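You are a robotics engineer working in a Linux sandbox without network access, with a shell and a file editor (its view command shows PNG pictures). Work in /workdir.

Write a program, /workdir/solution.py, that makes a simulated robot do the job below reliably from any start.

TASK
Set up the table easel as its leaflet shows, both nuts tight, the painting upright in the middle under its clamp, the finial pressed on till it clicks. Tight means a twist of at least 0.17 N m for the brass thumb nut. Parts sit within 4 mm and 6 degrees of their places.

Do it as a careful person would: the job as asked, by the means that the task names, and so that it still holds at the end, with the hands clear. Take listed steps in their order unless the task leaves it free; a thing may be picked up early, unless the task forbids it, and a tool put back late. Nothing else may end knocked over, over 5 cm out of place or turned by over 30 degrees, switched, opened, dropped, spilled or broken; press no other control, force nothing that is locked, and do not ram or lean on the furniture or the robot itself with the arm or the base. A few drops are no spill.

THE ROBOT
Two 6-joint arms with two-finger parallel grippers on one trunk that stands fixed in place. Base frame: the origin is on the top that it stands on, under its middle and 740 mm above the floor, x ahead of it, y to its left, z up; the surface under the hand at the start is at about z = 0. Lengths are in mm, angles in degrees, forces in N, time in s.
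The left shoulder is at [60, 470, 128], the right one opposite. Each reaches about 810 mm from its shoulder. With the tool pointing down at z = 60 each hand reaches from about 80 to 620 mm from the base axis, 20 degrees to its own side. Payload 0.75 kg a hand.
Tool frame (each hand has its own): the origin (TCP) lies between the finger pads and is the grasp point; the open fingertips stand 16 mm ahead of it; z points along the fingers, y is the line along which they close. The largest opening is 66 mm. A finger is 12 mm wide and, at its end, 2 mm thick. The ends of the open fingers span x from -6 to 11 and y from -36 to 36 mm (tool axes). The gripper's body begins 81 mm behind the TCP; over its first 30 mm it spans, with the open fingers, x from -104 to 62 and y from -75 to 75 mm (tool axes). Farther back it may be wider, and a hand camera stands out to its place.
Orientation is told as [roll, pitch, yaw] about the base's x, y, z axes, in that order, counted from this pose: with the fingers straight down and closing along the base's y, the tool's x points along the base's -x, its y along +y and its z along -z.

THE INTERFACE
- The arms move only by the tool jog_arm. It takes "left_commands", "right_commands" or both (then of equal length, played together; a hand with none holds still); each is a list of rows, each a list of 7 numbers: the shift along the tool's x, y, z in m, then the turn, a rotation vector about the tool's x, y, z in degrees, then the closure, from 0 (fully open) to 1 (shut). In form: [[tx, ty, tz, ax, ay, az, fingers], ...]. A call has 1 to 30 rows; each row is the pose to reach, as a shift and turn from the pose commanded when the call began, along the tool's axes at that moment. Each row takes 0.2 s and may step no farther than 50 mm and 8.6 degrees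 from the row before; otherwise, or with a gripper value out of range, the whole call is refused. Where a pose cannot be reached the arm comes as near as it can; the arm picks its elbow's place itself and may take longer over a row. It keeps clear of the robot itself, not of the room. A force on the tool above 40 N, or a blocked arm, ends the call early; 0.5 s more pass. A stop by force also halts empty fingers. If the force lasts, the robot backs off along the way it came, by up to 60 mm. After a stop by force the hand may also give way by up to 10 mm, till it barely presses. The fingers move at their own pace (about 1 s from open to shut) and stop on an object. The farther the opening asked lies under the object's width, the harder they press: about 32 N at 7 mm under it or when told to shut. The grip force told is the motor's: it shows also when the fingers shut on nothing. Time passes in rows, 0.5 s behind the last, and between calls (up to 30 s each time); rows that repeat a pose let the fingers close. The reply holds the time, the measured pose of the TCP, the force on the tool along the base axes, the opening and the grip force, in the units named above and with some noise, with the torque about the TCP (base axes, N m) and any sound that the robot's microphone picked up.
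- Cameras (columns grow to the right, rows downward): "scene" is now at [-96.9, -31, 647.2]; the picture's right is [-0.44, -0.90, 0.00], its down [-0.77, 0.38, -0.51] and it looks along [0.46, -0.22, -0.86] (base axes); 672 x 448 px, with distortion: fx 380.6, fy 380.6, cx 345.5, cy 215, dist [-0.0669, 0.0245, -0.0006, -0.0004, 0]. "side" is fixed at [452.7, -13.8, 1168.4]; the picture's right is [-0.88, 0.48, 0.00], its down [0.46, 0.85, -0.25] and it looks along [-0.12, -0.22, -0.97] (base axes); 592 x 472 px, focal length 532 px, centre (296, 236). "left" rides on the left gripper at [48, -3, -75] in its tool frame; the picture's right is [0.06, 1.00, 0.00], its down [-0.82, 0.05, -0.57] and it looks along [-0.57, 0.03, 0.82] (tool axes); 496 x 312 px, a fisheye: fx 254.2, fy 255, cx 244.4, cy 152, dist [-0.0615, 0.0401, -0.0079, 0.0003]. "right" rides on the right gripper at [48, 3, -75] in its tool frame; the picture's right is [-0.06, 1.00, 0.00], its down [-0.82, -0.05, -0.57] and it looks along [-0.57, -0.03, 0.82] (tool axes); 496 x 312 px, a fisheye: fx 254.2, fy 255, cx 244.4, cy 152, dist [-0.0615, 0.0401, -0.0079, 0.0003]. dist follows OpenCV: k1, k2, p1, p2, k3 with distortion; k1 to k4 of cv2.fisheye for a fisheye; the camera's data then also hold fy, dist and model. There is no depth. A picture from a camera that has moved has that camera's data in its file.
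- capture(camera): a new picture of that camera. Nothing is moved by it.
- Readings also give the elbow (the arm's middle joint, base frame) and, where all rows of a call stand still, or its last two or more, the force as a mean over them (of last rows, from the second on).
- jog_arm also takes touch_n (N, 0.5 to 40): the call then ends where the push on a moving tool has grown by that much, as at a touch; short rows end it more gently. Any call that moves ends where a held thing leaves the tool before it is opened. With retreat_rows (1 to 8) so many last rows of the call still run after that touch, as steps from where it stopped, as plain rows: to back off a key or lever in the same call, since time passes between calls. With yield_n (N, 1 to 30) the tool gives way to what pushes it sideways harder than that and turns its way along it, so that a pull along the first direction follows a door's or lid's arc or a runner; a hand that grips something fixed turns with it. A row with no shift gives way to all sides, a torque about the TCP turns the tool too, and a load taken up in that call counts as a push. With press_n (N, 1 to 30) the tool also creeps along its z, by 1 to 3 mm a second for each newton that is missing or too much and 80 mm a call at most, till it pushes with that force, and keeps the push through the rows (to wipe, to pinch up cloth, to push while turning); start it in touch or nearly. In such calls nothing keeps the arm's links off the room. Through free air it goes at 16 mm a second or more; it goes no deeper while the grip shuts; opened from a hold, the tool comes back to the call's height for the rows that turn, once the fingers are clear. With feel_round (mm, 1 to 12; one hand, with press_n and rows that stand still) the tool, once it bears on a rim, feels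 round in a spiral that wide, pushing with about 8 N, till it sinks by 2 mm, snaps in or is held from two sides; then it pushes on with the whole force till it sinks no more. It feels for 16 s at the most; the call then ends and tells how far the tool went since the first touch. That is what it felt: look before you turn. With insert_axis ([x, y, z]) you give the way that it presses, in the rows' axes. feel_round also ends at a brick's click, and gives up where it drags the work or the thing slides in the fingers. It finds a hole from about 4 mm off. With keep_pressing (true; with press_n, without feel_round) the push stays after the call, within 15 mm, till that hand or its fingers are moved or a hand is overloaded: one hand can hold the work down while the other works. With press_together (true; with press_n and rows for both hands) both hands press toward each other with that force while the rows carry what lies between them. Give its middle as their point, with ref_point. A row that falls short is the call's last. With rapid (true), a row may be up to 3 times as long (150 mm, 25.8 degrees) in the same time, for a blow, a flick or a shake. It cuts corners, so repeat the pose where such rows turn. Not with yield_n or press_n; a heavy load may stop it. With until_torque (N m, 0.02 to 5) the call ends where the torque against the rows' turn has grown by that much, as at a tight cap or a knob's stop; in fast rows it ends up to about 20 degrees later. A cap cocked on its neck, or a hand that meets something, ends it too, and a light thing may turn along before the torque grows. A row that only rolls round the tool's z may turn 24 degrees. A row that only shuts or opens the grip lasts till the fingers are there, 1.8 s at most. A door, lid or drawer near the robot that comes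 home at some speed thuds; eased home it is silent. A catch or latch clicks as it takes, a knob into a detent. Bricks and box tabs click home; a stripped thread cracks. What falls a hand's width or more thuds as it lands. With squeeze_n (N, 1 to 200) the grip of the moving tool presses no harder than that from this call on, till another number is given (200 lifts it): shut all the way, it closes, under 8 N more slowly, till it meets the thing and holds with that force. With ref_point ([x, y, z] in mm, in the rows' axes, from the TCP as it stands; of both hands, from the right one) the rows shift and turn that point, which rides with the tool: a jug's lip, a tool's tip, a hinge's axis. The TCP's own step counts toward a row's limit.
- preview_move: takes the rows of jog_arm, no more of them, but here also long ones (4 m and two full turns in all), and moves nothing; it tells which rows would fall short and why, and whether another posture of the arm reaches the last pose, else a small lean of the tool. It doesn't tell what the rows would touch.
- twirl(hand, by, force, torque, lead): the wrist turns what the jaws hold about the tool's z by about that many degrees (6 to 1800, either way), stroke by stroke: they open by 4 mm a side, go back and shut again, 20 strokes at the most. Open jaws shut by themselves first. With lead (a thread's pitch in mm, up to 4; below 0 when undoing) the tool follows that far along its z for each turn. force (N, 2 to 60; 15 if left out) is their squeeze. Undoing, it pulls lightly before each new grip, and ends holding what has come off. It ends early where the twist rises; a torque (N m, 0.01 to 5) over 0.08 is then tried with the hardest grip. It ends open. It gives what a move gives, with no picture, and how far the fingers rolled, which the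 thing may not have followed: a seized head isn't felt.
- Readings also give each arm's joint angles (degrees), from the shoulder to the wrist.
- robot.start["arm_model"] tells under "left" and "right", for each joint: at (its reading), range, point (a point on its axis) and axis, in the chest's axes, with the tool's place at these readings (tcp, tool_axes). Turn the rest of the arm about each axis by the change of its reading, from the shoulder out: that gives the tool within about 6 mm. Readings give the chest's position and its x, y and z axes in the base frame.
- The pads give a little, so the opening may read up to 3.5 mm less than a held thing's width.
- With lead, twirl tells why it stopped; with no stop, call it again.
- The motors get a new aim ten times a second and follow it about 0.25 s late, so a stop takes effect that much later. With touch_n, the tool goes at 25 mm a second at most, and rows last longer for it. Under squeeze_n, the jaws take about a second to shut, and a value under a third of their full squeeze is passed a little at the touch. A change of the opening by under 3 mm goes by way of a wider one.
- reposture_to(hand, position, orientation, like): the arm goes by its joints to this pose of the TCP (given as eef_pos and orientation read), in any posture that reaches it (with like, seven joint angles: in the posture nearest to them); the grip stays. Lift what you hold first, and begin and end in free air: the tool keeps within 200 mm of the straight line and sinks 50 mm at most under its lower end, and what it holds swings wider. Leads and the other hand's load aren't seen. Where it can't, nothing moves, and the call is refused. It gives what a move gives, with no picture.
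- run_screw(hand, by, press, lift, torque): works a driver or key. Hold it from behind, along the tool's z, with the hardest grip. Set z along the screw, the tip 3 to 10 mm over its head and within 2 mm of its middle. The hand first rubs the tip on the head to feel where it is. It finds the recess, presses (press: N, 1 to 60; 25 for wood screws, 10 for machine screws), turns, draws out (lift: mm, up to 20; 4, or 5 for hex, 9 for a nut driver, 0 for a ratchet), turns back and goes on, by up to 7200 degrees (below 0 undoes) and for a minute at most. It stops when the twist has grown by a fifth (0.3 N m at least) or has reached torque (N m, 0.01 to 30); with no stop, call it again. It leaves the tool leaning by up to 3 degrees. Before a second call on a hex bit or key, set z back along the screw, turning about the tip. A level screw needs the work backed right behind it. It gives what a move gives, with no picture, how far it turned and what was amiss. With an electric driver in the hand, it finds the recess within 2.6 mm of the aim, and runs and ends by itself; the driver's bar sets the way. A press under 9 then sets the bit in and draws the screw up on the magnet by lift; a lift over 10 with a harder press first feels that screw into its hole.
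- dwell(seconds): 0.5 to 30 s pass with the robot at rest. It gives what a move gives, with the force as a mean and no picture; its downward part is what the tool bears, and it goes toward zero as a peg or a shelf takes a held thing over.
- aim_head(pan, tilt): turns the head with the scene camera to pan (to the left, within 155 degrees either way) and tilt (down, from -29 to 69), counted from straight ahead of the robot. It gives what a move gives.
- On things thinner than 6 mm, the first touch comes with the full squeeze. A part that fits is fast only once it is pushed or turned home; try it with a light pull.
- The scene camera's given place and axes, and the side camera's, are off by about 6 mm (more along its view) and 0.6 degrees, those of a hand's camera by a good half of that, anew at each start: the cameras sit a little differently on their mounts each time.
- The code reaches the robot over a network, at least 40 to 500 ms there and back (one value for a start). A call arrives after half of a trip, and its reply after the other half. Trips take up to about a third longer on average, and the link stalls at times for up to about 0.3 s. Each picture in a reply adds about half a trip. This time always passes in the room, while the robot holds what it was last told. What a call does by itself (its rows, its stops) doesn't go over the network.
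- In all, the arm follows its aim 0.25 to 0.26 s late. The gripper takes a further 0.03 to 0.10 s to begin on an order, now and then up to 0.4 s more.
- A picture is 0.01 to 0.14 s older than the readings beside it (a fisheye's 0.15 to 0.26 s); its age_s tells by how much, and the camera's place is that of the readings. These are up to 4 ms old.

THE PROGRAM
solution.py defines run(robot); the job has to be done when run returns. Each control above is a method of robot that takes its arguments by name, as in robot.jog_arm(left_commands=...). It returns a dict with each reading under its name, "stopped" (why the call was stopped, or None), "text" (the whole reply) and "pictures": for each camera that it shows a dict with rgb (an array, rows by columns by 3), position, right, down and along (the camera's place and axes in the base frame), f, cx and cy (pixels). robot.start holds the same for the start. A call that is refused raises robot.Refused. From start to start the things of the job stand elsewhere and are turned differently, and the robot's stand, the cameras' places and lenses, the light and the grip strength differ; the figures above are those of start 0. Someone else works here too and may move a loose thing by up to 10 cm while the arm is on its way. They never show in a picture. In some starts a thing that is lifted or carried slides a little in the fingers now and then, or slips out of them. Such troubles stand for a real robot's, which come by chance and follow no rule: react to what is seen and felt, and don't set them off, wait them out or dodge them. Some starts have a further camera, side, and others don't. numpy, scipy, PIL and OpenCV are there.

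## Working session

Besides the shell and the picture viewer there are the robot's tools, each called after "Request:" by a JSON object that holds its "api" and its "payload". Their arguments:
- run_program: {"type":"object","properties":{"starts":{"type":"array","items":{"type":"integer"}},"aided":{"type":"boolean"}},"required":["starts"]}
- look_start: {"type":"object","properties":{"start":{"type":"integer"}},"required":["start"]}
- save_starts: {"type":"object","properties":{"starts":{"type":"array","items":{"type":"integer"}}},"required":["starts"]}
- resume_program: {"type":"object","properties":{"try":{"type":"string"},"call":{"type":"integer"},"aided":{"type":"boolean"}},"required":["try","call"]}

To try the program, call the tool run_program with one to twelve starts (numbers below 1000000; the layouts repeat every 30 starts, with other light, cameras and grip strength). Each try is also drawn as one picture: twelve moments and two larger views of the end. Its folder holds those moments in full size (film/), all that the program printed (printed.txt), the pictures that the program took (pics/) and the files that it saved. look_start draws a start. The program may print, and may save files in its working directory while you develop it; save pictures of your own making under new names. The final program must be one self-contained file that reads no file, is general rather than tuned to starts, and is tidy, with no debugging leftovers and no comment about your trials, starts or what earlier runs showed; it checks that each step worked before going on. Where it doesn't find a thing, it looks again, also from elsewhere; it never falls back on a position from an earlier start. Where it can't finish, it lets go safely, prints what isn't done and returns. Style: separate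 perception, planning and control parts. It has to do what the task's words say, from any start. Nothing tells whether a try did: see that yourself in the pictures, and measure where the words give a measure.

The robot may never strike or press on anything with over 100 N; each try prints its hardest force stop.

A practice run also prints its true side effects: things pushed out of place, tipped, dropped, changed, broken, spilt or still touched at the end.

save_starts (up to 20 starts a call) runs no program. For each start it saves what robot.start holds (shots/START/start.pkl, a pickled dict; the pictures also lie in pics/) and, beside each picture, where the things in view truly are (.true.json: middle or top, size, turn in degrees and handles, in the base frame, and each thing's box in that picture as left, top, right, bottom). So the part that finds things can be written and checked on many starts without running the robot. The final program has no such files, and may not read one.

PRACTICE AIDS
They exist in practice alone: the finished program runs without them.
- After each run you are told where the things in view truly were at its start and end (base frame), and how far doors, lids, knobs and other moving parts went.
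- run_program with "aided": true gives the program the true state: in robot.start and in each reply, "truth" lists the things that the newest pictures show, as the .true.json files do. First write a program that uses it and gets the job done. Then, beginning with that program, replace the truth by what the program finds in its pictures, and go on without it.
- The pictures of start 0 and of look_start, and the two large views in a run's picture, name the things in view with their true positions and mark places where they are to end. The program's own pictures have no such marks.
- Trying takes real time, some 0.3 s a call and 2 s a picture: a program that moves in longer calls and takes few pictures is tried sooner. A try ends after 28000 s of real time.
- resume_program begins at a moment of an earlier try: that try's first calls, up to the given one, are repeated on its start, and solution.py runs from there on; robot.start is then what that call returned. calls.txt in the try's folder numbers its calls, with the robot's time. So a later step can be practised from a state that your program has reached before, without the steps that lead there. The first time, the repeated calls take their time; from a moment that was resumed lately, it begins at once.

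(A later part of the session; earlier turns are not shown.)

View /workdir/v/a.png

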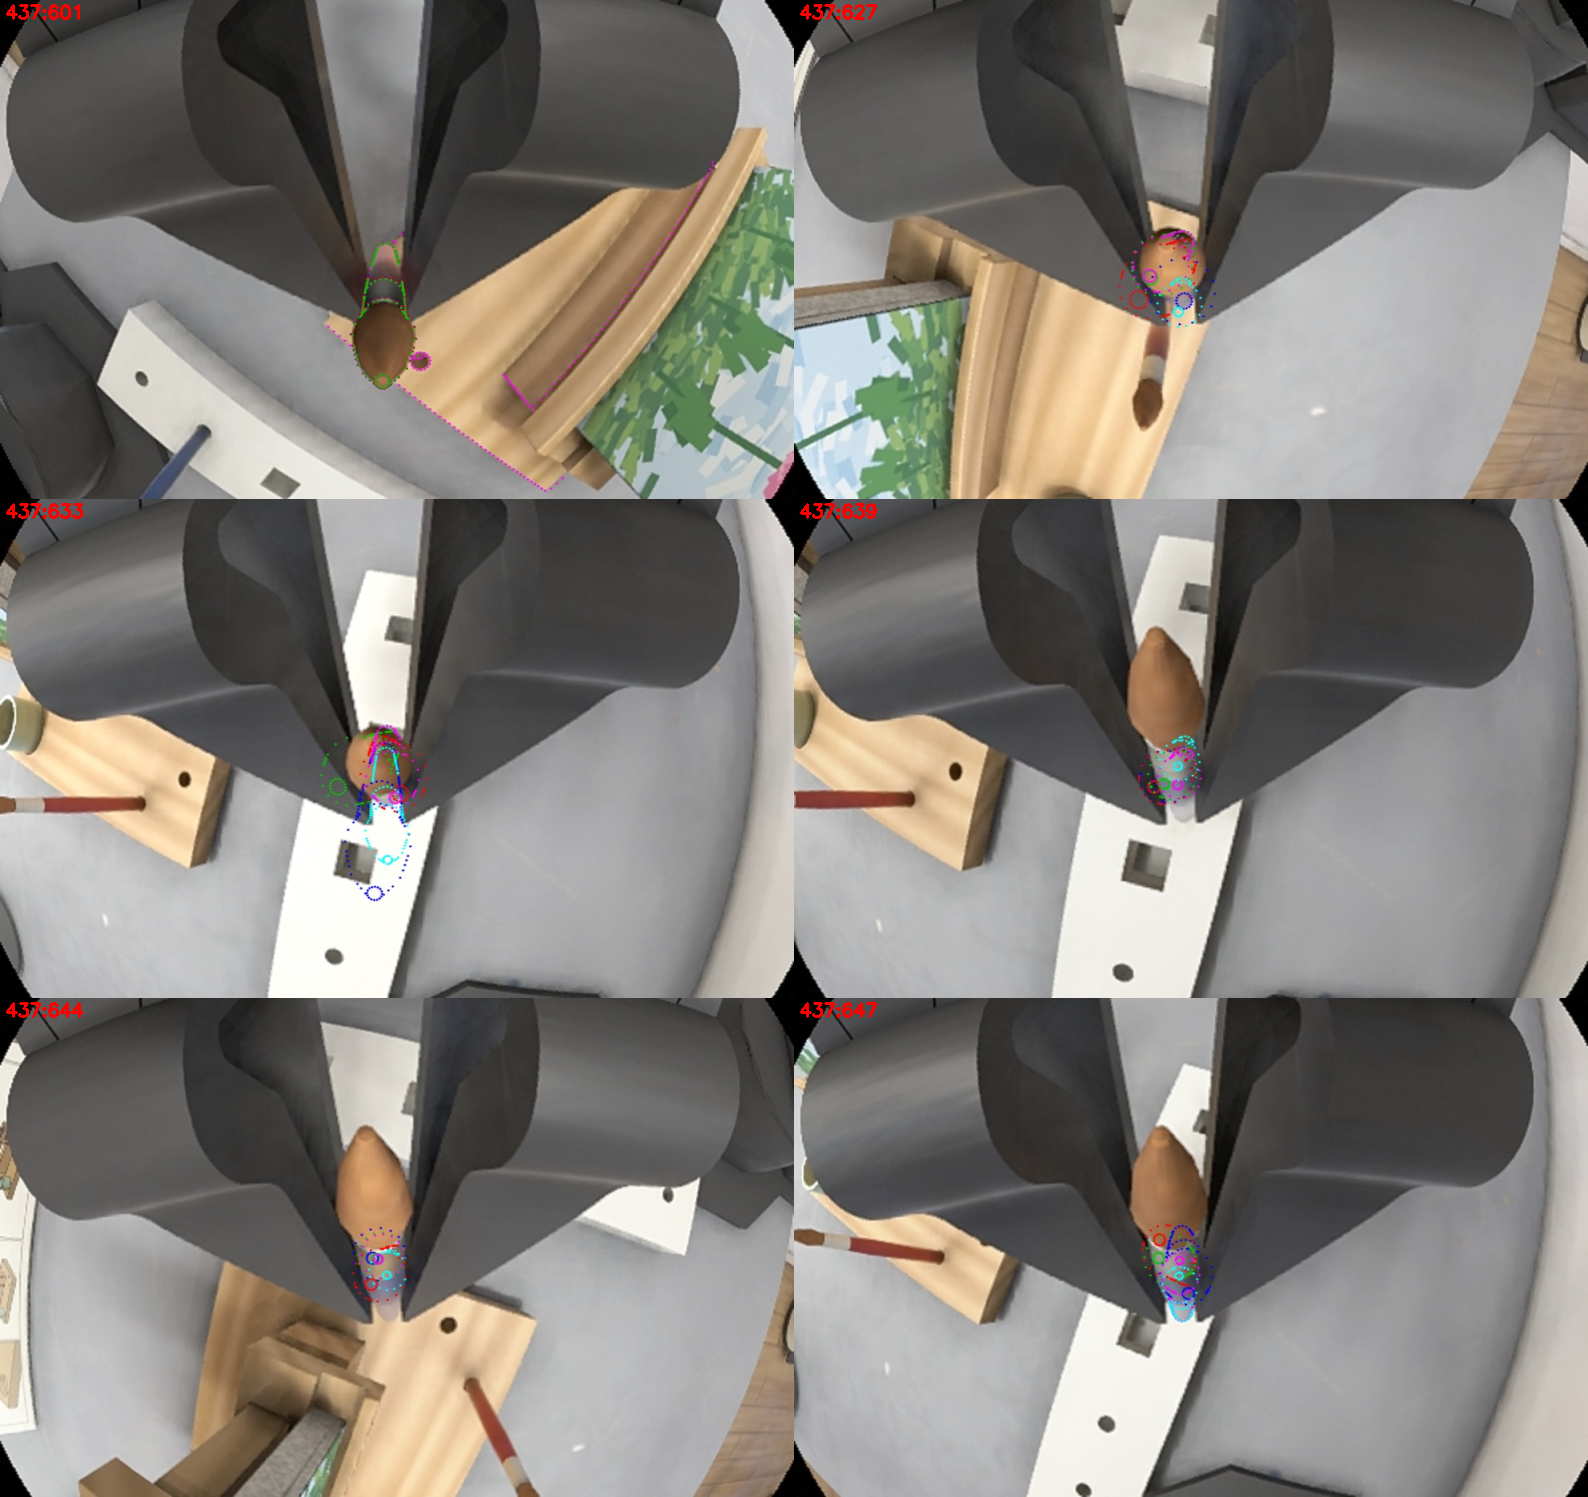

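```bash
cd /workdir; for d in runs/053_start* runs/050_start* runs/04[0-9]_start*; do [ -f $d/log.txt ] && awk -v d=$d '/STEP/{s=$0} /SLIPPED/{print d, s, $0}' $d/log.txt; done | sed 's/runs\///' | cut -c1-150 | tail -50
```

```text
048_start208 [194 449s] STEP 5 head rail [218 501s]    SLIPPED [ 0.  0. -0.  0.  0.  0.]
048_start208 [194 449s] STEP 5 head rail [222 509s]    SLIPPED [ 0.   0.  -0.   0.   0.1  0. ]
048_start208 [194 449s] STEP 5 head rail [227 522s]    SLIPPED [ 0.   0.  -0.   0.   0.5  0. ]
048_start208 [426 957s] STEP 8 mast [440 990s]    SLIPPED [ 0.  0. -0.  0.  0.  0.]
048_start208 [426 957s] STEP 8 mast [448 1007s]    SLIPPED [ 0.   0.  -0.   0.   0.1  0. ]
048_start208 [426 957s] STEP 8 mast [459 1028s]    SLIPPED [ 0.   0.  -0.   0.   0.2  0. ]
048_start208 [426 957s] STEP 8 mast [461 1031s]    SLIPPED [ 0.   0.  -0.  -0.  -0.8 -0. ]
048_start208 [465 1044s] STEP 9 painting [492 1116s]    SLIPPED [ 0.   0.  -0.  -0.   0.2  0. ]
048_start208 [465 1044s] STEP 9 painting [500 1130s]    SLIPPED [ 0.   0.  -0.   0.  -0.2 -0. ]
048_start208 [465 1044s] STEP 9 painting [509 1145s]    SLIPPED [ 0.  0. -0.  0.  0. -0.]
048_start208 [465 1044s] STEP 9 painting [513 1152s]    SLIPPED [ 0.   0.  -0.  -0.  -0.1 -0. ]
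048_start208 [465 1044s] STEP 9 painting [515 1155s]    SLIPPED [ 0.  0. -0.  0.  0. -0.]
048_start208 [623 1395s] STEP 13 red brush [635 1420s]    SLIPPED [ 0.   0.  -0.   0.   0.3  0. ]
048_start208 [623 1395s] STEP 13 red brush [640 1430s]    SLIPPED [ 0.   0.  -0.   0.   0.2 -0. ]
048_start208 [623 1395s] STEP 13 red brush [643 1435s]    SLIPPED [ 0.   0.  -0.   0.  -0.3 -0. ]
048_start208 [647 1445s] STEP 14 blue brush [661 1484s]    SLIPPED [ 0.  -0.  -0.  -0.   0.4  0. ]
048_start208 [647 1445s] STEP 14 blue brush [667 1495s]    SLIPPED [ 0.  -0.  -0.   0.   0.7 -0. ]
048_start208 [647 1445s] STEP 14 blue brush [670 1500s]    SLIPPED [ 0.  -0.  -0.  -0.  -0.7  0. ]
048_start209 [26 88s] STEP 0 left post [40 122s]    SLIPPED [ 0.   0.  -0.  -0.  -0.1 -0. ]
048_start209 [26 88s] STEP 0 left post [48 134s]    SLIPPED [ 0.   0.  -0.  -0.  -0.1 -0. ]
048_start209 [26 88s] STEP 0 left post [51 139s]    SLIPPED [ 0.   0.  -0.  -0.  -0.1 -0. ]
048_start209 [55 147s] STEP 1 right post [69 176s]    SLIPPED [-0.  -0.  -0.   0.  -0.1  0. ]
048_start209 [55 147s] STEP 1 right post [76 186s]    SLIPPED [-0.  -0.  -0.   0.  -0.3  0. ]
048_start209 [55 147s] STEP 1 right post [80 192s]    SLIPPED [-0.  -0.  -0.  -0.   0.4 -0. ]
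048_start209 [149 321s] STEP 4 ledge [161 344s]    SLIPPED [ 0.  -0.  -0.  -0.  -0.2  0. ]
048_start209 [149 321s] STEP 4 ledge [169 360s]    SLIPPED [ 0.  -0.   0.  -0.   0.1 -0. ]
048_start209 [149 321s] STEP 4 ledge [173 368s]    SLIPPED [ 0. -0.  0. -0. -0.  0.]
048_start209 [149 321s] STEP 4 ledge [178 376s]    SLIPPED [ 0.  -0.  -0.  -0.  -0.2  0. ]
048_start209 [182 388s] STEP 5 head rail [195 414s]    SLIPPED [ 0.  -0.  -0.  -0.   0.4 -0. ]
048_start209 [182 388s] STEP 5 head rail [201 426s]    SLIPPED [-0.  -0.  -0.  -0.   0.2 -0. ]
048_start209 [182 388s] STEP 5 head rail [207 436s]    SLIPPED [-0. -0. -0. -0.  0.  0.]
048_start209 [182 388s] STEP 5 head rail [212 447s]    SLIPPED [-0.  -0.  -0.  -0.   0.7 -0. ]
048_start209 [380 761s] STEP 8 mast [394 793s]    SLIPPED [ 0.   0.  -0.   0.   0.3  0. ]
048_start209 [380 761s] STEP 8 mast [404 812s]    SLIPPED [ 0.   0.  -0.  -0.  -0.2 -0. ]
048_start209 [380 761s] STEP 8 mast [416 832s]    SLIPPED [ 0.   0.  -0.   0.   0.2  0. ]
048_start209 [380 761s] STEP 8 mast [418 835s]    SLIPPED [ 0.   0.  -0.  -0.  -0.1 -0. ]
048_start209 [422 849s] STEP 9 painting [448 910s]    SLIPPED [ 4.9  0.2  5.   0.6 -0.3 -0.2]
048_start209 [422 849s] STEP 9 painting [453 920s]    SLIPPED [-0.  -0.   0.  -0.  -0.8  0. ]
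048_start209 [422 849s] STEP 9 painting [461 930s]    SLIPPED [-0.  -0.   0.   0.   1.3 -0. ]
048_start209 [422 849s] STEP 9 painting [474 955s]    SLIPPED [-0.  -0.  -0.  -0.  -0.6 -0. ]
048_start209 [422 849s] STEP 9 painting [477 961s]    SLIPPED [-0.  -0.  -0.   0.   0.2  0. ]
048_start209 [587 1175s] STEP 13 red brush [599 1201s]    SLIPPED [ 0.  -0.  -0.   0.   0.2  0. ]
048_start209 [587 1175s] STEP 13 red brush [608 1214s]    SLIPPED [ 0. -0. -0. -0. -0. -0.]
048_start209 [587 1175s] STEP 13 red brush [611 1218s]    SLIPPED [ 0.  -0.  -0.  -0.  -0.8 -0. ]
048_start209 [615 1228s] STEP 14 blue brush [628 1262s]    SLIPPED [-3.5  0.1 -4.2  0.8  8.1  0.7]
048_start209 [615 1228s] STEP 14 blue brush [633 1270s]    SLIPPED [ 0.  -0.  -0.  -0.  -0.3 -0. ]
048_start209 [615 1228s] STEP 14 blue brush [637 1276s]    SLIPPED [ 0.  -0.  -0.  -0.  -1.4 -0. ]
048_start209 [615 1228s] STEP 14 blue brush [643 1285s]    SLIPPED [ 3.9 -0.1  2.3 -0.5 -0.1 -0.2]
048_start209 [615 1228s] STEP 14 blue brush [648 1292s]    SLIPPED [ 0.  -0.  -0.  -0.  -0.5  0. ]
048_start209 [615 1228s] STEP 14 blue brush [651 1296s]    SLIPPED [ 0.  -0.   0.  -0.  -1.3 -0. ]
```

```bash
cd /workdir; cat src/p30_vision.py | sed -n '95,280p'
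```

```text
        return windows[direction, corner[:, 1], corner[:, 0]].mean(axis=0)


DIRECTIONS, MARGIN = 12, 60
FAINT_EDGE, CLEAR_EDGE, SWELL = 0.018, 0.07, 0.25


def sample(image, pixels):
    """The image's values at an array of (column, row) places."""
    flat = np.asarray(pixels, np.float32).reshape(-1, 2)
    width = 4096
    grid = np.resize(flat, (len(flat) // width + 1, width, 2))
    values = cv2.remap(image, grid, None, cv2.INTER_LINEAR, borderMode=cv2.BORDER_REPLICATE)
    return values.reshape((-1,) + image.shape[2:])[:len(flat)].reshape(np.shape(pixels)[:-1] + image.shape[2:])


def visible_edges(view, shape, frame, blockers=()):
    """The edge points that the view shows of a shape at a frame, with tangents and outward directions; in its axes."""
    eye = inverse(frame)[:3, 3]
    points, tangents, outward = shape.edges(eye)
    pixels = view.project(apply(frame, points))
    keep = np.flatnonzero(view.shows(pixels) & (np.linalg.norm(np.cross(tangents, unit(eye - points)), axis=1) > 0.06))
    lifted = (points + 0.15 * outward)[keep]
    hidden = shape.hides(lifted, eye)
    for other, other_frame in blockers:
        relative = inverse(other_frame) @ frame
        hidden |= other.hides(apply(relative, lifted), apply(relative, eye))
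    keep = keep[~hidden]
    keep = keep[np.sort(np.unique(np.round(pixels[keep]) @ (1, 4096), return_index=True)[1])]
    return points[keep], tangents[keep], outward[keep]


def edge_pixels(view, frames, points, tangents):
    """Where edge points lie in the picture, and the normals there; for one frame or a stack of them."""
    rotation, position = np.swapaxes(frames[..., :3, :3], -1, -2), frames[..., None, :3, 3]
    pixels = view.project(points @ rotation + position)
    along = unit(view.project((points + 0.2 * tangents) @ rotation + position) - pixels)
    return pixels, np.stack([-along[..., 1], along[..., 0]], axis=-1)


def find_edges(view, pixels, normals, reach):
    """For each pixel, the offset along its normal to the likeliest edge, and that edge's clearness (0 to 1)."""
    steps = np.arange(-reach - 0.5, reach + 0.75, 0.5)
    places = pixels[:, None] + steps[:, None] * normals[:, None]
    strength = view.edge_strength(places, normals[:, None])
    before, at, after = strength[:, :-2], strength[:, 1:-1], strength[:, 2:]
    contrast = at / sample(view.level, places[:, 1:-1])
    merit = ((at >= before) & (at > after)) * np.sqrt(contrast) * np.exp(-0.5 * (steps[1:-1] / (0.7 * reach)) ** 2)
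    rows, best = np.arange(len(pixels)), merit.argmax(axis=1)
    before, at, after = before[rows, best], at[rows, best], after[rows, best]
    offsets = steps[1:-1][best] + 0.25 * (after - before) / np.maximum(2 * at - before - after, 1e-6)
    clearness = np.clip((contrast[rows, best] - FAINT_EDGE) / (CLEAR_EDGE - FAINT_EDGE), 0, 1) * (merit[rows, best] > 0)
    return np.where(clearness > 0, offsets, 0), clearness


def pixel_rates(view, frame, points):
    """How points move in the picture with a twist of their shape: an array of points by 2 by 6."""
    pixels = view.project(apply(frame, points))
    nudged = (view.project(apply(frame @ from_twist(0.01 * twist), points)) for twist in np.eye(6))
    return np.stack([other - pixels for other in nudged], axis=-1) / 0.01


def edge_rates(view, frame, points, normals, outward):
    """How edge points move along their normals with a twist of their shape and, seventh, as it swells."""
    rates = np.einsum("ni,nij->nj", normals, pixel_rates(view, frame, points))
    return np.c_[rates, (rates[:, :3] * outward).sum(axis=1)]


def with_swell(covariance):
    """The information of a prior on a shape's twist and on how much fatter it shows than it is."""
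    information = np.pad(np.linalg.inv(covariance), (0, 1))
    information[6, 6] = SWELL ** -2
    return information


def spreads(*sigmas):
    return np.diag(np.square(np.array(sigmas, float)))


def carried(covariance, frame):
    """A twist's covariance, told anew for a frame that rides along and lies at frame."""
    back = frame[:3, :3].T
    lever = np.cross(np.eye(3), frame[:3, 3]).T * np.pi / 180
    adjoint = np.block([[back, back @ lever], [np.zeros((3, 3)), back]])
    return adjoint @ covariance @ adjoint.T


# Covariances of the base: seen from afar, maybe pushed, or left alone.
ROUGH = spreads(10, 10, 0.3, 0.2, 0.2, 7)
NUDGED = spreads(6, 6, 0.1, 0.05, 0.05, 4)
STEADY = spreads(1, 1, 0.1, 0.05, 0.05, 0.4)
# Of a part on the easel: seated, or maybe not; and of the painting on its ledge.
PLAY = spreads(0.7, 0.7, 0.4, 1.2, 1.2, 1.5)
STUCK = spreads(1, 1, 9, 2, 2, 2)
UNCENTRED = spreads(4.5, 1, 5, 2, 0.7, 1)
# Of a part in the fingers, told in the tool's axes at the pinch: as it was taken, or maybe slipped.
GRIP = spreads(0.9, 0.5, 0.7, 1.5, 2.5, 1.5)
SLIP = spreads(3, 0.6, 4, 1.5, 5, 1.5)


class Fit(collections.namedtuple("Fit", "frame covariance share count")):
    """A frame with its covariance, and the share and count of the edge points that were matched there."""

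    @property
    def evidence(self):
        """How many more points were matched than a wrong fit may match by chance."""
        return self.count * (1 - 0.5 / max(self.share, 0.1))


def fit_shape(view, shape, guess, covariance, blockers=(), start=None, reaches=(5, 3.5, 2.5, 2, 1.5)):
    """Lays the shape's edges on the picture's. The guess and its covariance weigh in as prior knowledge."""
    prior = with_swell(covariance)
    frame = guess if start is None else start
    information, matched = prior, np.zeros(1)
    for reach in reaches:
        points, tangents, outward = visible_edges(view, shape, frame, blockers)
        if len(points) < 8:
            return Fit(guess, covariance, 0.0, 0)
        pixels, normals = edge_pixels(view, frame, points, tangents)
        offsets, clearness = find_edges(view, pixels, normals, reach)
        rates = edge_rates(view, frame, points, normals, outward)
        away = np.r_[to_twist(inverse(guess) @ frame), 0]
        change = np.zeros(7)
        for softness in np.array([0.7, 0.45, 0.3, 0.3]) * reach:
            weights = clearness / (1 + ((offsets - rates @ change) / softness) ** 2) ** 2
            information = prior + rates.T @ (rates * weights[:, None])
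            change = np.linalg.solve(information, rates.T @ (weights * offsets) - prior @ away)
        frame = frame @ from_twist(change[:6])
        matched = (clearness > 0.1) & (np.abs(offsets - rates @ change) < 0.8)
    return Fit(frame, np.linalg.inv(information)[:6, :6], matched.mean(), int(matched.sum()))


def search_shape(view, shape, guess, covariance, blockers=(), tries=3):
    """Like fit_shape, for a guess that may be far off: first slides the edges over the picture, in steps along
    the doubt that changes their pattern the most."""
    points, tangents, _ = visible_edges(view, shape, guess, blockers)
    if len(points) < 8:
        return Fit(guess, covariance, 0.0, 0)
    every = max(1, len(points) // 150)
    points, tangents = points[::every], tangents[::every]
    root = np.linalg.cholesky(covariance)
    rates = pixel_rates(view, guess, points) @ root
    slide_rates = rates.mean(axis=0)
    _, gains, doubts = np.linalg.svd((rates - slide_rates).reshape(-1, 6) / np.sqrt(len(points)), full_matrices=False)
    scatter = slide_rates @ doubts[1:].T @ doubts[1:] @ slide_rates.T + np.eye(2)
    extent = np.minimum(np.ceil(3 * np.sqrt(np.diag(scatter))), MARGIN).astype(int)
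    slides = np.stack(np.meshgrid(*(np.arange(-side, side + 1) for side in extent)), axis=-1).reshape(-1, 2)
    distances = np.einsum("ni,ij,nj->n", slides, np.linalg.inv(scatter), slides)
    twist_for_slide = root @ doubts[1:].T @ doubts[1:] @ slide_rates.T @ np.linalg.inv(scatter)
    count = min(int(2.7 * gains[0] / 1.3), 25)
    starts = []
    for amount in np.arange(-count, count + 1) * 2.7 / (count + 0.5):
        frame = guess @ from_twist(amount * root @ doubts[0])
        pixels, normals = edge_pixels(view, frame, points, tangents)
        scores = view.slid_merits(pixels, normals, extent).ravel() * np.exp(-0.012 * (distances + amount ** 2))
        for _ in range(tries):
            best = scores.argmax()
            starts.append((scores[best], frame, pixels.mean(axis=0) + slides[best], twist_for_slide @ slides[best]))
            scores = scores * (np.abs(slides - slides[best]).max(axis=1) > 3)
    fits = [fit_shape(view, shape, guess, covariance, blockers, reaches=(3, 2.5, 2, 1.5))]
    for _, frame, aim, twist in sorted(starts, key=lambda start: -start[0])[:tries]:
        frame = moved(frame, guess[:3, :3] @ twist[:3]) @ pose(rotation=turn(twist[3:]))
        centre = apply(frame, points.mean(axis=0))
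        miss = aim - view.project(apply(frame, points)).mean(axis=0)
        frame = moved(frame, view.rays(view.project(centre) + miss) * np.linalg.norm(centre) - centre)
        fits.append(fit_shape(view, shape, guess, covariance, blockers, frame))
    prior = np.linalg.inv(covariance)
    aways = [to_twist(inverse(guess) @ fit.frame) for fit in fits]
    return max(zip(fits, aways), key=lambda pair: pair[0].evidence - 0.3 * pair[1] @ prior @ pair[1])[0]


def locate(view, kind, frame, doubt, others=(), tries=3, rides_along=False):
    """Searches for a part about a frame in the room, with the other things in the way; the fit is told in the room."""
    to_camera = inverse(view.pose)
    guess = to_camera @ frame
    blockers = view.blockers + [(other.kind.shape, to_camera @ other.frame) for other in others]
    covariance = doubt if rides_along else doubt + carried(view.doubt, guess)
    fit = search_shape(view, kind.shape, guess, covariance, blockers, tries)
    return fit._replace(frame=view.pose @ fit.frame)


def doubt_left(view, kind, frame, doubt, blockers, point):
    """The variances along a part's axes that would stay for a point of it if the view showed the part at frame."""
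    points, tangents, outward = visible_edges(view, kind.shape, frame, blockers)
    rates = edge_rates(view, frame, points, edge_pixels(view, frame, points, tangents)[1], outward)
    return np.diag(carried(np.linalg.inv(with_swell(doubt) + 0.5 * rates.T @ rates)[:6, :6], pose(point)))[:3]
```

```bash
cd /workdir; for d in runs/053_start* runs/050_start*; do awk -v d=$d '/STEP/{s=$4" "$5} /SLIPPED/{print d, s, $0}' $d/log.txt; done | sed 's/runs\/05._start//; s/  */ /g' | cut -c1-100 | tail -40; for d in runs/053_start*; do echo -n "${d: -3} "; awk '/STEP 14/{f=1} f&&/work/{w=$0} f&&/picked/{print w, $0} f&&/brought/{print $0; exit}' $d/log.txt | tr '\n' ' ' | sed 's/  */ /g; s/work blue brush//; s/open 2[0-9.]*//; s/; release 0.0//'; echo; done
```

```text
420 11 finial [557 869s] SLIPPED [-1.6 -0.2 1.2 0.1 -3.5 0. ]
422 0 left [38 78s] SLIPPED [-4. 0. 13.7 -0.2 0.8 -0.2]
422 10 clamp [550 877s] SLIPPED [ 1. -0. 5.9 0.1 -5.7 -0.5]
422 10 clamp [560 891s] SLIPPED [ 3.1 -0. -0.9 -0.7 -8.6 0.4]
423 14 blue [628 1032s] SLIPPED [-3.4 -0. 7.2 0.3 -0.2 0.1]
429 14 blue [651 1078s] SLIPPED [ 0.9 -0.1 -0.1 1.3 -0.6 0.3]
430 10 clamp [631 1175s] SLIPPED [-2.1 -0.1 5.3 0. -0.9 -0. ]
432 14 blue [872 1396s] SLIPPED [-1.3 -0.1 4.2 0.9 0.7 0.2]
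434 12 dipper [569 971s] SLIPPED [-1.1 -0. 5.2 -0. 0.1 -0. ]
435 12 dipper [550 1008s] SLIPPED [ 1.3 0. 2.2 -0.1 8.8 -0. ]
437 14 blue [633 1029s] SLIPPED [-12.5 -1.2 5. -0.1 -0.4 -0.4]
437 14 blue [647 1052s] SLIPPED [-3.7 1.1 26.6 0.2 16.8 -0.2]
187 12 dipper [631 1198s] SLIPPED [-3.3 0.2 2.2 -0.3 -0.9 -0.1]
311 3 right [126 297s] SLIPPED [-1. -0.1 3.7 0.2 -0.9 0. ]
311 4 ledge [160 367s] SLIPPED [ 0.7 -0.1 9.4 -0.3 -0.2 0.2]
311 12 dipper [615 1399s] SLIPPED [-2.3 0.3 9.3 0.9 3. 0.2]
311 12 dipper [621 1412s] SLIPPED [-1.8 -0.5 7.8 -0.5 0.1 -0.1]
319 7 right [386 895s] SLIPPED [ 1.5 0.1 -3.6 0. -2.3 0.1]
420 [642 1003s]  [ 249. -415. 6.] right cost 2.09 tilt 14 w 7.4  [648 1011s] picked 6.9 q [ 20. -13. 134. -4. 73. -12.] [653 1022s] brought q [ 27. -22. 137. 14. 60. 109.] 
422 [646 1030s]  [ 288. -400. 6.] right cost 3.17 tilt 14 w 7.4  [653 1039s] picked 6.6 q [ 27. -23. 142. -13. 52. -124.] [659 1056s] brought q [ 28. -27. 140. 14. 60. 115.] 
423 [606 997s]  [ 255. -416. 7.] right cost 2.49 tilt 14 w 7.4  [612 1005s] picked 6.8 q [ 31. -24. 143. -16. 62. -83.] [618 1022s] brought q [ 21. -12. 128. 16. 60. 102.] 
429 [631 1047s]  [ 221. -394. 6.] right cost 2.42 tilt 14 w 7.4  [638 1056s] picked 6.9 q [ 40. -22. 141. -12. 69. -49.] [644 1071s] brought q [ 23. -14. 129. 14. 58. 113.] 
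430 [711 1322s]  [ 189. -365. 6.] right cost 2.57 tilt 40 w 7.4  [717 1331s] picked 6.4 q [ 65. -4. 134. -20. 86. -23.] [723 1348s] brought q [ 16. 0. 124. 43. 69. 61.] 
432 [854 1370s]  [ 260. -400. 7.] right cost 2.21 tilt 14 w 7.4  [860 1378s] picked 6.5 q [ 15. -11. 131. 4. 73. 14.] [865 1389s] brought q [ 30. -23. 137. 12. 58. 125.] 
434 [608 1039s]  [ 223. -346. 7.] right cost 2.66 tilt 40 w 7.4  [614 1047s] picked 6.5 q [ 4. -7. 138. 33. 77. 40.] [619 1056s] brought q [ 20. -12. 137. 42. 69. 60.] 
435 [595 1091s]  [ 243. -412. 6.] right cost 2.3 tilt 14 w 7.4  [602 1102s] picked 6.5 q [ 19. -14. 134. -1. 73. -2.] [607 1115s] brought q [ 30. -27. 140. 12. 58. 128.] 
436 [646 1156s]  [ 220. -349. 7.] right cost 2.71 tilt 40 w 7.4  [652 1164s] picked 6.4 q [ 5. -6. 136. 31. 79. 37.] [657 1174s] brought q [ 20. -14. 139. 45. 64. 66.] 
437 [616 997s]  [ 168. -356. 7.] right cost 3.08 tilt 40 w 7.4  [622 1005s] picked 6.7 q [ 71. -5. 135. -18. 86. -22.] 
438 [697 1069s]  [ 252. -407. 6.] right cost 2.52 tilt 14 w 7.4  [704 1077s] picked 6.6 q [ 34. -23. 143. -16. 62. -80.] [710 1092s] brought q [ 27. -15. 131. 13. 57. 120.] 
440 [612 1020s]  [ 256. -406. 6.] right cost 2.75 tilt 14 w 7.4  [619 1030s] picked 6.9 q [ 33. -23. 142. -16. 62. -80.] [625 1046s] brought q [ 30. -20. 135. 11. 55. 132.] 
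```

```bash
cd /workdir; cat src/p40_plan.py
```

```text
# ----------------------------------------------------------------------------
# Planning: grasps, seats, viewpoints and routes that the arm reaches and that touch nothing
# ----------------------------------------------------------------------------
PARKED = np.array([0.0, -12, 82, 0, 106, 0])
HOVER, PICK_PLAY, RELEASE_PLAY, ROUTE_MARGIN = 25.0, 18.0, 11.0, 18.0
PECK_ABOVE, PECK_BELOW, PECK_INSIDE = 3.0, -4.0, -6.5

Choice = collections.namedtuple("Choice", "cost label")


class Plan(collections.namedtuple("Plan", "cost side thing grasp opening tool spot", defaults=(None,) * 6)):
    """How to pick a part: the grasp, with the opening and the tool's pose for it; and a spot, if it is only to be
    put aside."""

    @property
    def in_hand(self):
        return inverse(self.tool) @ self.thing.frame


NO_CHOICE, NO_PLAN = Choice(np.inf, None), Plan(np.inf)


def posture(side, tool):
    """The joint angles for a pose of the tool, if they lie within their ranges."""
    joints = joints_for(side, tool)
    if joints is not None and np.all(joints > JOINT_RANGES[:, 0]) and np.all(joints < JOINT_RANGES[:, 1]):
        return joints
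    return None


def strain(joints):
    """A cost that grows toward the ends of the joints' ranges."""
    spare = np.minimum(joints - JOINT_RANGES[:, 0], JOINT_RANGES[:, 1] - joints)
    return np.sum(3 * np.exp(-spare / (8, 6, 10, 15, 7, 15))) + abs(joints[3]) / 150 + abs(joints[5]) / 400


def sweep(side, start, end):
    """About how far (mm) the hand's outer parts go between two postures."""
    step = np.abs(joint_rates(side, (start + end) / 2) @ (end - start))
    return np.linalg.norm(step[:3]) + 2.6 * np.linalg.norm(step[3:])


def opening_for(width, play):
    return min(width + play, FULL_OPENING)


def clear_height(kind, in_hand, up=Z):
    """How far the fingers have to rise to be clear of a part that they stood round; up is told in its axes."""
    level = pose(rotation=Rotation.align_vectors([Z], [up])[0].as_matrix())
    top = -kind.shape.bulk.at(POINTING_DOWN @ level).lowest()
    return top - fingers_bulk(0).at(level @ inverse(in_hand)).lowest() + 10


def clear_above(thing, tool):
    """The pose from which the tool comes to a grasp: along a part in a holder, along the fingers to a small one."""
    up = thing.frame[:3, 2] if thing.holder else -tool[:3, 2] if thing.kind in FASTENERS else Z
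    return moved(tool, up * clear_height(thing.kind, inverse(tool) @ thing.frame, up @ thing.frame[:3, :3]))


def as_built(thing):
    """Takes points from where they are meant to be, in the base's axes, to where this part on the easel has them."""
    return thing.frame @ inverse(thing.step.place)


def seat_for(step, easel):
    """Where the part has to go, as the parts that guide it really stand."""
    corners = 10.0 * np.array(list(itertools.product((-1, 1), repeat=3)))
    meant = np.concatenate([point + corners for _, point in step.gates])
    found = np.concatenate([apply(as_built(easel[guide]), point + corners) for guide, point in step.gates])
    rotation = Rotation.align_vectors(found - found.mean(axis=0), meant - meant.mean(axis=0))[0].as_matrix()
    return pose(found.mean(axis=0) - rotation @ meant.mean(axis=0), rotation) @ step.place


def gate_frame(step, index, easel):
    guide, point = step.gates[index]
    return pose(apply(as_built(easel[guide]), point), seat_for(step, easel))


def mouth_frame(step, index, height):
    """The frame on the part that passes along a gate's z, while it is so high over the gate.

    A part with two gates side by side takes them one by one: it see-saws about its other end.
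    """
    mouths = [apply(inverse(step.place), point) * (1, 1, 0) for _, point in step.gates]
    across = mouths[index - 1] - mouths[index]
    rise = (PECK_INSIDE if index else PECK_ABOVE) - height
    return pose(mouths[index], turn(np.degrees(np.cross(Z, across) * rise / (across @ across + 1))))


def seating_doubt(kind):
    """The covariance of a part that was just put on the easel, and the axes along which it may be off its seat."""
    return (UNCENTRED, [0, 2]) if kind is PAINTING else (STUCK, [2])


def cheaper(best, plan, extra):
    """The plan with an extra cost, if it beats the best one so far."""
    return plan._replace(cost=plan.cost + extra) if plan.cost + extra < best.cost else best


def blockers_for(seen, things, to_camera):
    return [(thing.kind.shape, to_camera @ thing.frame) for thing in things if thing is not seen]


class Planner:
    """Plans for one arm in the room, as if the ignored things weren't there and the other arm were parked.

    The fingers open wider than a part by play, and all obstacles count as larger by slack.
    """

    def __init__(self, arm, room, *ignored, play=PICK_PLAY, slack=0.0):
        self.arm, self.side, self.play = arm, arm.side, play
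        other = next(side for side in SIDES if side != arm.side)
        self.obstacles = Bulk.joined([room.fixtures, *arm_bulks(other, PARKED, fingers_bulk(FULL_OPENING)),
                                      *(thing.bulk for thing in room.others(arm.held, *ignored))]).grown(slack)

    def room_round(self, joints, load, opening=FULL_OPENING):
        """The least gap from the arm and its load (told in the tool's axes) to things, the table and the arm itself."""
        shoulder, upper, fore, hand = arm_bulks(self.side, joints, load)
        return min(Bulk.joined([upper, fore, hand]).gap(self.obstacles), hand.gap(Bulk.joined([shoulder, upper])),
                   hand.lowest(), self.arm.leeway(joints, opening) + 2)

    def crowding(self, joints, opening):
        """A cost that grows as the arm and its fingers come near things, endless where they might touch."""
        arm_gap = self.room_round(joints, Bulk(), opening)
        fingers = fingers_bulk(opening).at(tool_at(self.side, joints))
        if arm_gap < 3 or fingers.lowest() < 0.5:
            return np.inf
        finger_gap = fingers.gap(self.obstacles)
        return np.inf if finger_gap < 0.5 else 4 * np.exp(-arm_gap / 10) + 2 * np.exp(-finger_gap / 4)

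    def cheapest(self, ways, opening):
        """The best of some ways, each given as a cost, the poses of the tool that it takes and a label."""
        reached = []
        for cost, tools, label in ways:
            postures = (posture(self.side, tool) for tool in tools)
            postures = list(itertools.takewhile(lambda joints: joints is not None, postures))
            if len(postures) == len(tools):
                reached.append((cost + max(map(strain, postures)), postures, label))
        best = NO_CHOICE
        for cost, postures, label in sorted(reached, key=lambda way: way[0]):
            total = cost
            for joints in postures:
                if total < best.cost:
                    total = max(total, cost + self.crowding(joints, opening))
            if total < best.cost:
                best = Choice(total, label)
        return best

    def pick(self, thing, grasp):
        """The plan to pick a part with a grasp, in the best of the part's like turns."""
        ways, opening = [], opening_for(grasp.width, self.play)
        for like in thing.kind.turns:
            tool = thing.frame @ like @ grasp.tool
            rise = max(1.0 - fingers_bulk(opening).at(tool).lowest(), 0)
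            if tool[2, 2] < -0.2 and rise < 8:
                tool = moved(tool, rise * Z)
                swing = np.linalg.norm(difference(tool, self.arm.tool)[3:]) / 90
                shunned = sum(6 * np.exp(-np.linalg.norm(difference(tool, old)) / 10) for old in thing.failed_picks)
                ways.append((grasp.cost + rise / 3 + swing + shunned, (tool, clear_above(thing, tool)), tool))
        choice = self.cheapest(ways, opening)
        return Plan(choice.cost, self.side, thing, grasp, opening, choice.label)

    def first_look(self, plan):
        """A posture for a look at a part, drawn back from the pose above it as there is room."""
        above = clear_above(plan.thing, plan.tool)
        looks = [(0.0, above @ shift(z=-45)), (1.0, moved(above, 45 * Z)), (2.0, above @ shift(z=-22))]
        choice = self.cheapest([(cost, [tool], tool) for cost, tool in looks], plan.opening)
        return posture(self.side, above if choice.label is None else choice.label)

    def seating(self, step, seat, in_hand, width, near=None):
        """In which of its like turns to put the part on, and how high to let go; the label holds the two."""
        ways, hand = [], inverse(in_hand)
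        clear = max(step.entry + HOVER, clear_height(step.kind, in_hand))
        for like, release in itertools.product(step.kind.turns, np.arange(0, step.slide + 1, 5)):
            tools = [raised(seat, height) @ like @ hand for height in (release, (release + clear) / 2, clear)]
            swing = 0.0 if near is None else np.linalg.norm(difference(tools[-1], near)[3:]) / 30
            ways.append((swing + release / 15, tools, (like, release)))
        return self.cheapest(ways, opening_for(width, RELEASE_PLAY))

    def transfer(self, thing, step, seat, dearest=SURE_GRASP):
        """The best plan whose grasp serves both to pick the part and to put it on its seat."""
        best = NO_PLAN
        for grasp in thing.kind.grasps:
            if grasp.cost < best.cost and grasp.cost <= dearest:
                plan = self.pick(thing, grasp)
                if plan.cost < best.cost:
                    best = cheaper(best, plan, self.seating(step, seat, plan.in_hand, grasp.width).cost)
        return best

    def roomy_spots(self, kind, rest, least):
        """Frames for a part in a resting pose on the open table within this arm's reach, with some room round it;
        the handiest for the right arm first."""
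        spots = []
        for x, y in itertools.product(range(150, 421, 30), range(-510, 151, 30)):
            frame = shift(x, y) @ rest
            gap = kind.shape.bulk.at(frame).gap(self.obstacles)
            away = {side: np.hypot(*((x, y) - SHOULDER[side][:2])) for side in SIDES}
            if gap > least and away[self.side] < 640:
                spots.append((abs(away["right"] - 400) / 4 - gap, frame))
        return [frame for _, frame in sorted(spots, key=lambda spot: spot[0])]

    def upright_spots(self, kind):
        spots = self.roomy_spots(kind, spin(Z, -90) @ resting(kind, np.eye(4)), 35)[:30:3]
        return [spot @ spin(Z, yaw) for spot in spots for yaw in ((0, 30, -30) if kind.symmetry > 90 else (0,))]

    def sideways_spots(self, kind):
        rests = (spin(Z, yaw) @ resting(kind, rest) for rest in kind.rests if rest is not ON_TOP
                 for yaw in range(0, 360, 45))
        return [spot for rest in rests for spot in self.roomy_spots(kind, rest, 20)[:24:4]]

    def touchdown(self):
        """A pose of the tool, fingers down, in which the held part just reaches the open table; or None."""
        spots = itertools.product(self.upright_spots(self.arm.held.kind), range(0, 360, 45))
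        tools = (spot @ spin(Z, yaw) @ POINTING_DOWN for spot, yaw in spots)
        tools = (moved(tool, (1 - self.arm.load.at(tool).lowest()) * Z) for tool in tools)
        return self.cheapest([(0.0, (tool, moved(tool, HOVER * Z)), tool) for tool in tools], self.arm.opening).label

    def relay(self, thing, spots, cost_from):
        """The best plan to put a part down on one of some spots; cost_from tells what it costs to go on from there."""
        plans = (self.pick(thing, grasp) for grasp in thing.kind.grasps)
        plans = sorted((plan for plan in plans if plan.cost < np.inf), key=lambda plan: plan.cost)[:4]
        best = NO_PLAN
        for spot in spots if plans else ():
            for plan in plans:
                cost = self.seating(on_table(thing.kind, spot), spot, plan.in_hand, plan.grasp.width).cost
                if plan.cost + cost < best.cost - 0.5:
                    best = cheaper(best, plan._replace(spot=spot), cost + cost_from(spot))
                    break
        return best

    def lookout(self, step, seat, easel):
        """A posture near the one above the seat from which the guiding parts show best past the held one."""
        in_hand, load, lens = self.arm.in_hand, self.arm.load, self.arm.last_view
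        above = seat @ shift(z=step.entry + HOVER) @ inverse(in_hand)
        axes, mount = (easel["base"].frame @ step.place)[:3, :3], NOMINAL_MOUNT[self.side]
        best = Choice(np.inf, posture(self.side, above))
        offsets = itertools.product((-70, -35, 0, 35, 70), (-70, -45, -22, 0, 22, 45), (0, 40))
        for offset in sorted(offsets, key=np.linalg.norm):
            tool = moved(above, axes @ offset)
            joints, cost = posture(self.side, tool), np.linalg.norm(offset) / 500
            if cost + 0.1 > best.cost or joints is None or self.room_round(joints, load) < 9:
                continue
            to_camera = inverse(tool @ mount)
            cost += strain(joints) / 30
            for guide, point in ((easel[name], point) for name, point in step.gates):
                blockers = [*blockers_for(guide, easel.values(), to_camera), *lens.blockers,
                            (step.kind.shape, inverse(mount) @ in_hand)]
                point = apply(inverse(guide.step.place), point)
                cost += np.sqrt(doubt_left(lens, guide.kind, to_camera @ guide.frame, PLAY, blockers, point)[:2].sum())
            if cost < best.cost:
                best = Choice(cost, joints)
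        return best.label

    def viewpoints(self, target, distances, margin=35):
        """Postures from which the hand's camera sees a point from above, beyond the fingers."""
        sight, result = turn(Y * -18) @ Z, []
        for yaw, roll, tilt in itertools.product(range(0, 360, 30), (-25, 0, 25), (-20, 0, 25, 50)):
            rotation = (spin(Z, yaw) @ spin(X, roll) @ POINTING_DOWN @ spin(Y, tilt))[:3, :3]
            for distance in distances:
                position = target - rotation @ (NOMINAL_MOUNT[self.side][:3, 3] + distance * sight)
                joints = posture(self.side, pose(position, rotation))
                if (rotation @ sight)[2] < -0.7 and joints is not None and strain(joints) < 2.2:
                    if self.room_round(joints, self.arm.load if self.arm.held else fingers_bulk(FULL_OPENING)) > margin:
                        result.append(joints)
                        break
        return result

    def overlook(self, spot):
        """A posture nearby from which the hand's camera looks steeply down on a spot, or None."""
        def cost(joints):
            eye = (tool_at(self.side, joints) @ NOMINAL_MOUNT[self.side])[:3, 3]
            return angle_between(eye - spot, Z) / 15 + strain(joints) + sweep(self.side, self.arm.joints, joints) / 500

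        return min(self.viewpoints(spot, (300, 360)), key=cost, default=None)

    def inspections(self, thing, easel):
        """Postures nearby from which the camera sees the base and how a part sits on the easel, the best first and
        each from another side."""
        start, lens, mount = self.arm.joints, self.arm.last_view, NOMINAL_MOUNT[self.side]
        postures, choices = self.viewpoints(thing.middle, (170, 230)), []
        for joints in sorted(postures, key=lambda joints: sweep(self.side, start, joints))[:32]:
            to_camera = inverse(tool_at(self.side, joints) @ mount)
            cost = sweep(self.side, start, joints) / 900 + strain(joints) / 10
            for seen, doubt, axes in ((thing, *seating_doubt(thing.kind)), (easel["base"], ROUGH, [0, 1])):
                blockers = blockers_for(seen, easel.values(), to_camera) + finger_blockers(mount, FULL_OPENING)
                variances = doubt_left(lens, seen.kind, to_camera @ seen.frame, doubt, blockers, (0, 0, 0))
                cost += np.sqrt(variances[axes].sum())
            choices.append(Choice(cost, joints))
        result, eyes = [], []
        for _, joints in sorted(choices, key=lambda choice: choice.cost):
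            eye = (tool_at(self.side, joints) @ mount)[:3, 3]
            if all(np.linalg.norm(eye - other) > 60 for other in eyes):
                result.append(joints)
                eyes.append(eye)
        return result

    def route(self, goal, caution):
        """Postures from where the arm is to the goal, to be joined in the joints; None if no way is found.
        The room that is kept round the arm grows with caution, and away from the two ends."""
        start, load, opening = self.arm.joints, self.arm.load, self.arm.widest_opening
        ends = [(joints, self.room_round(joints, load, opening)) for joints in (start, goal)]

        def is_free(joints):
            near_ends = (gap - 1.5 + 0.12 * caution * sweep(self.side, end, joints) for end, gap in ends)
            return self.room_round(joints, load, opening) > min(caution * ROUTE_MARGIN, *near_ends)

        def is_open(a, b):
            count = int(sweep(self.side, a, b) / 16) + 2
            shares = sorted(np.arange(1, count) / count, key=lambda share: (round(share * count) % 4, abs(share - 0.5)))
            return all(is_free(a + share * (b - a)) for share in shares)

        if is_open(start, goal):
            return [start, goal]
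        routes = [[[start]], [[goal]]]
        for via in self.detours(start, goal):
            if is_free(via):
                joined = [next((route + [via] for route in half[:4] if is_open(route[-1], via)), None)
                          for half in routes]
                if all(joined):
                    return joined[0] + joined[1][-2::-1]
                for half, route in zip(routes, joined):
                    if route:
                        half.insert(1, route)
        return None

    def detours(self, start, goal):
        """Postures to go by: first those raised over the two ends and between them, then others at random."""
        for rise, share in itertools.product((50, 110, 180), (0.5, 0, 1)):
            joints = posture(self.side, moved(tool_at(self.side, start + share * (goal - start)), Z * rise))
            if joints is not None:
                yield joints
        chance = np.random.default_rng(0)
        for count in range(250):
            joints = start + chance.uniform() * (goal - start) + (0, -8, -8, 0, 0, 0)
            joints = joints + chance.normal(size=6) * (12, 14, 14, 8, 16, 12) * (0.6 + count / 150)
            yield np.clip(joints, *JOINT_RANGES.T)


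def plan_work(arms, room, step, things, ignored=(), **leeway):
    """The best plan to bring one of some parts to the step's seat, or else to where the right arm can do that."""
    seat, best = seat_for(step, room.easel), NO_PLAN

    def finishing_cost(thing, spot):
        planner, there = Planner(arms["right"], room, thing), Thing(thing.kind, at_rest(spot))
        if spot[2, 2] < 0.5:
            return 8 + min(planner.pick(there, grasp).cost for grasp in thing.kind.grasps if grasp.tool[2, 2] < -0.3)
        return planner.transfer(there, step, seat).cost

    for is_relay, side, thing in itertools.product((False, True), SIDES, things):
        planner = Planner(arms[side], room, thing, *ignored, **leeway)
        extra = 3.5 * is_relay + 1.5 * (side == "left")
        if best.cost <= extra + 2.5 + step.slide / 10:
            continue
        if is_relay:
            plan = planner.relay(thing, spots_for(planner, room, thing), functools.partial(finishing_cost, thing))
        else:
            plan = planner.transfer(thing, step, seat)
        best = cheaper(best, plan, extra)
    return best


def spots_for(planner, room, thing):
    """Where a part may be put aside: a brush in an empty hole of the rack, leaning away from the other things, else
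    on the open table. One that has tumbled may also be laid on a side; from its top it gets no farther."""
    kind, upness = thing.kind, thing.frame[2, 2]
    holes = []
    for spot, rack in room.leaning_places() if kind.shape is BRUSH_SHAPE else ():
        others = Bulk.joined([room.fixtures, *(other.bulk for other in room.others(thing, rack))])
        holes.append((kind.shape.bulk.at(at_rest(spot)).gap(others), spot))
    upright = [spot for gap, spot in sorted(holes, key=lambda hole: -hole[0]) if gap > 10]
    upright = (upright or planner.upright_spots(kind)) if upness > -0.5 else []
    return upright + (planner.sideways_spots(kind) if upness < 0.5 else [])


def plan_clearing(arms, room, step, things):
    """A plan to put aside one of the fewest loose parts that keep the hand from one of some parts."""
    for count, thing in itertools.product((1, 2), things):
        loose = [other for other in room.others(thing) if other.kind.grasps and other.step is None]
        nearest = sorted(loose, key=lambda other: np.linalg.norm(other.frame[:2, 3] - thing.frame[:2, 3]))
        for group in itertools.combinations(nearest[:4], count):
            if plan_work(arms, room, step, [thing], group).cost < np.inf:
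                planners = ((Planner(arms[side], room, other), other) for side in SIDES for other in group)
                plans = (planner.relay(other, spots_for(planner, room, other),
                                       lambda spot: 2000 / np.linalg.norm(spot[:2, 3] - thing.frame[:2, 3]))
                         for planner, other in planners)
                return next((plan for plan in plans if plan.cost < np.inf), NO_PLAN)
    return NO_PLAN


def choose_work(arms, room, step):
    """What to pick next for a step: with room to spare if that can be, else with less, or after clearing the way."""
    things = [thing for thing in room.of_kind(step.kind) if thing.step is None]
    for make_plan, leeway in ((plan_work, {}), (plan_work, {"play": 9, "slack": -2}), (plan_clearing, {}),
                              (plan_work, {"play": 9, "slack": -6})):
        plan = make_plan(arms, room, step, things, **leeway)
        if plan.cost < np.inf:
            return plan
    return NO_PLAN
```

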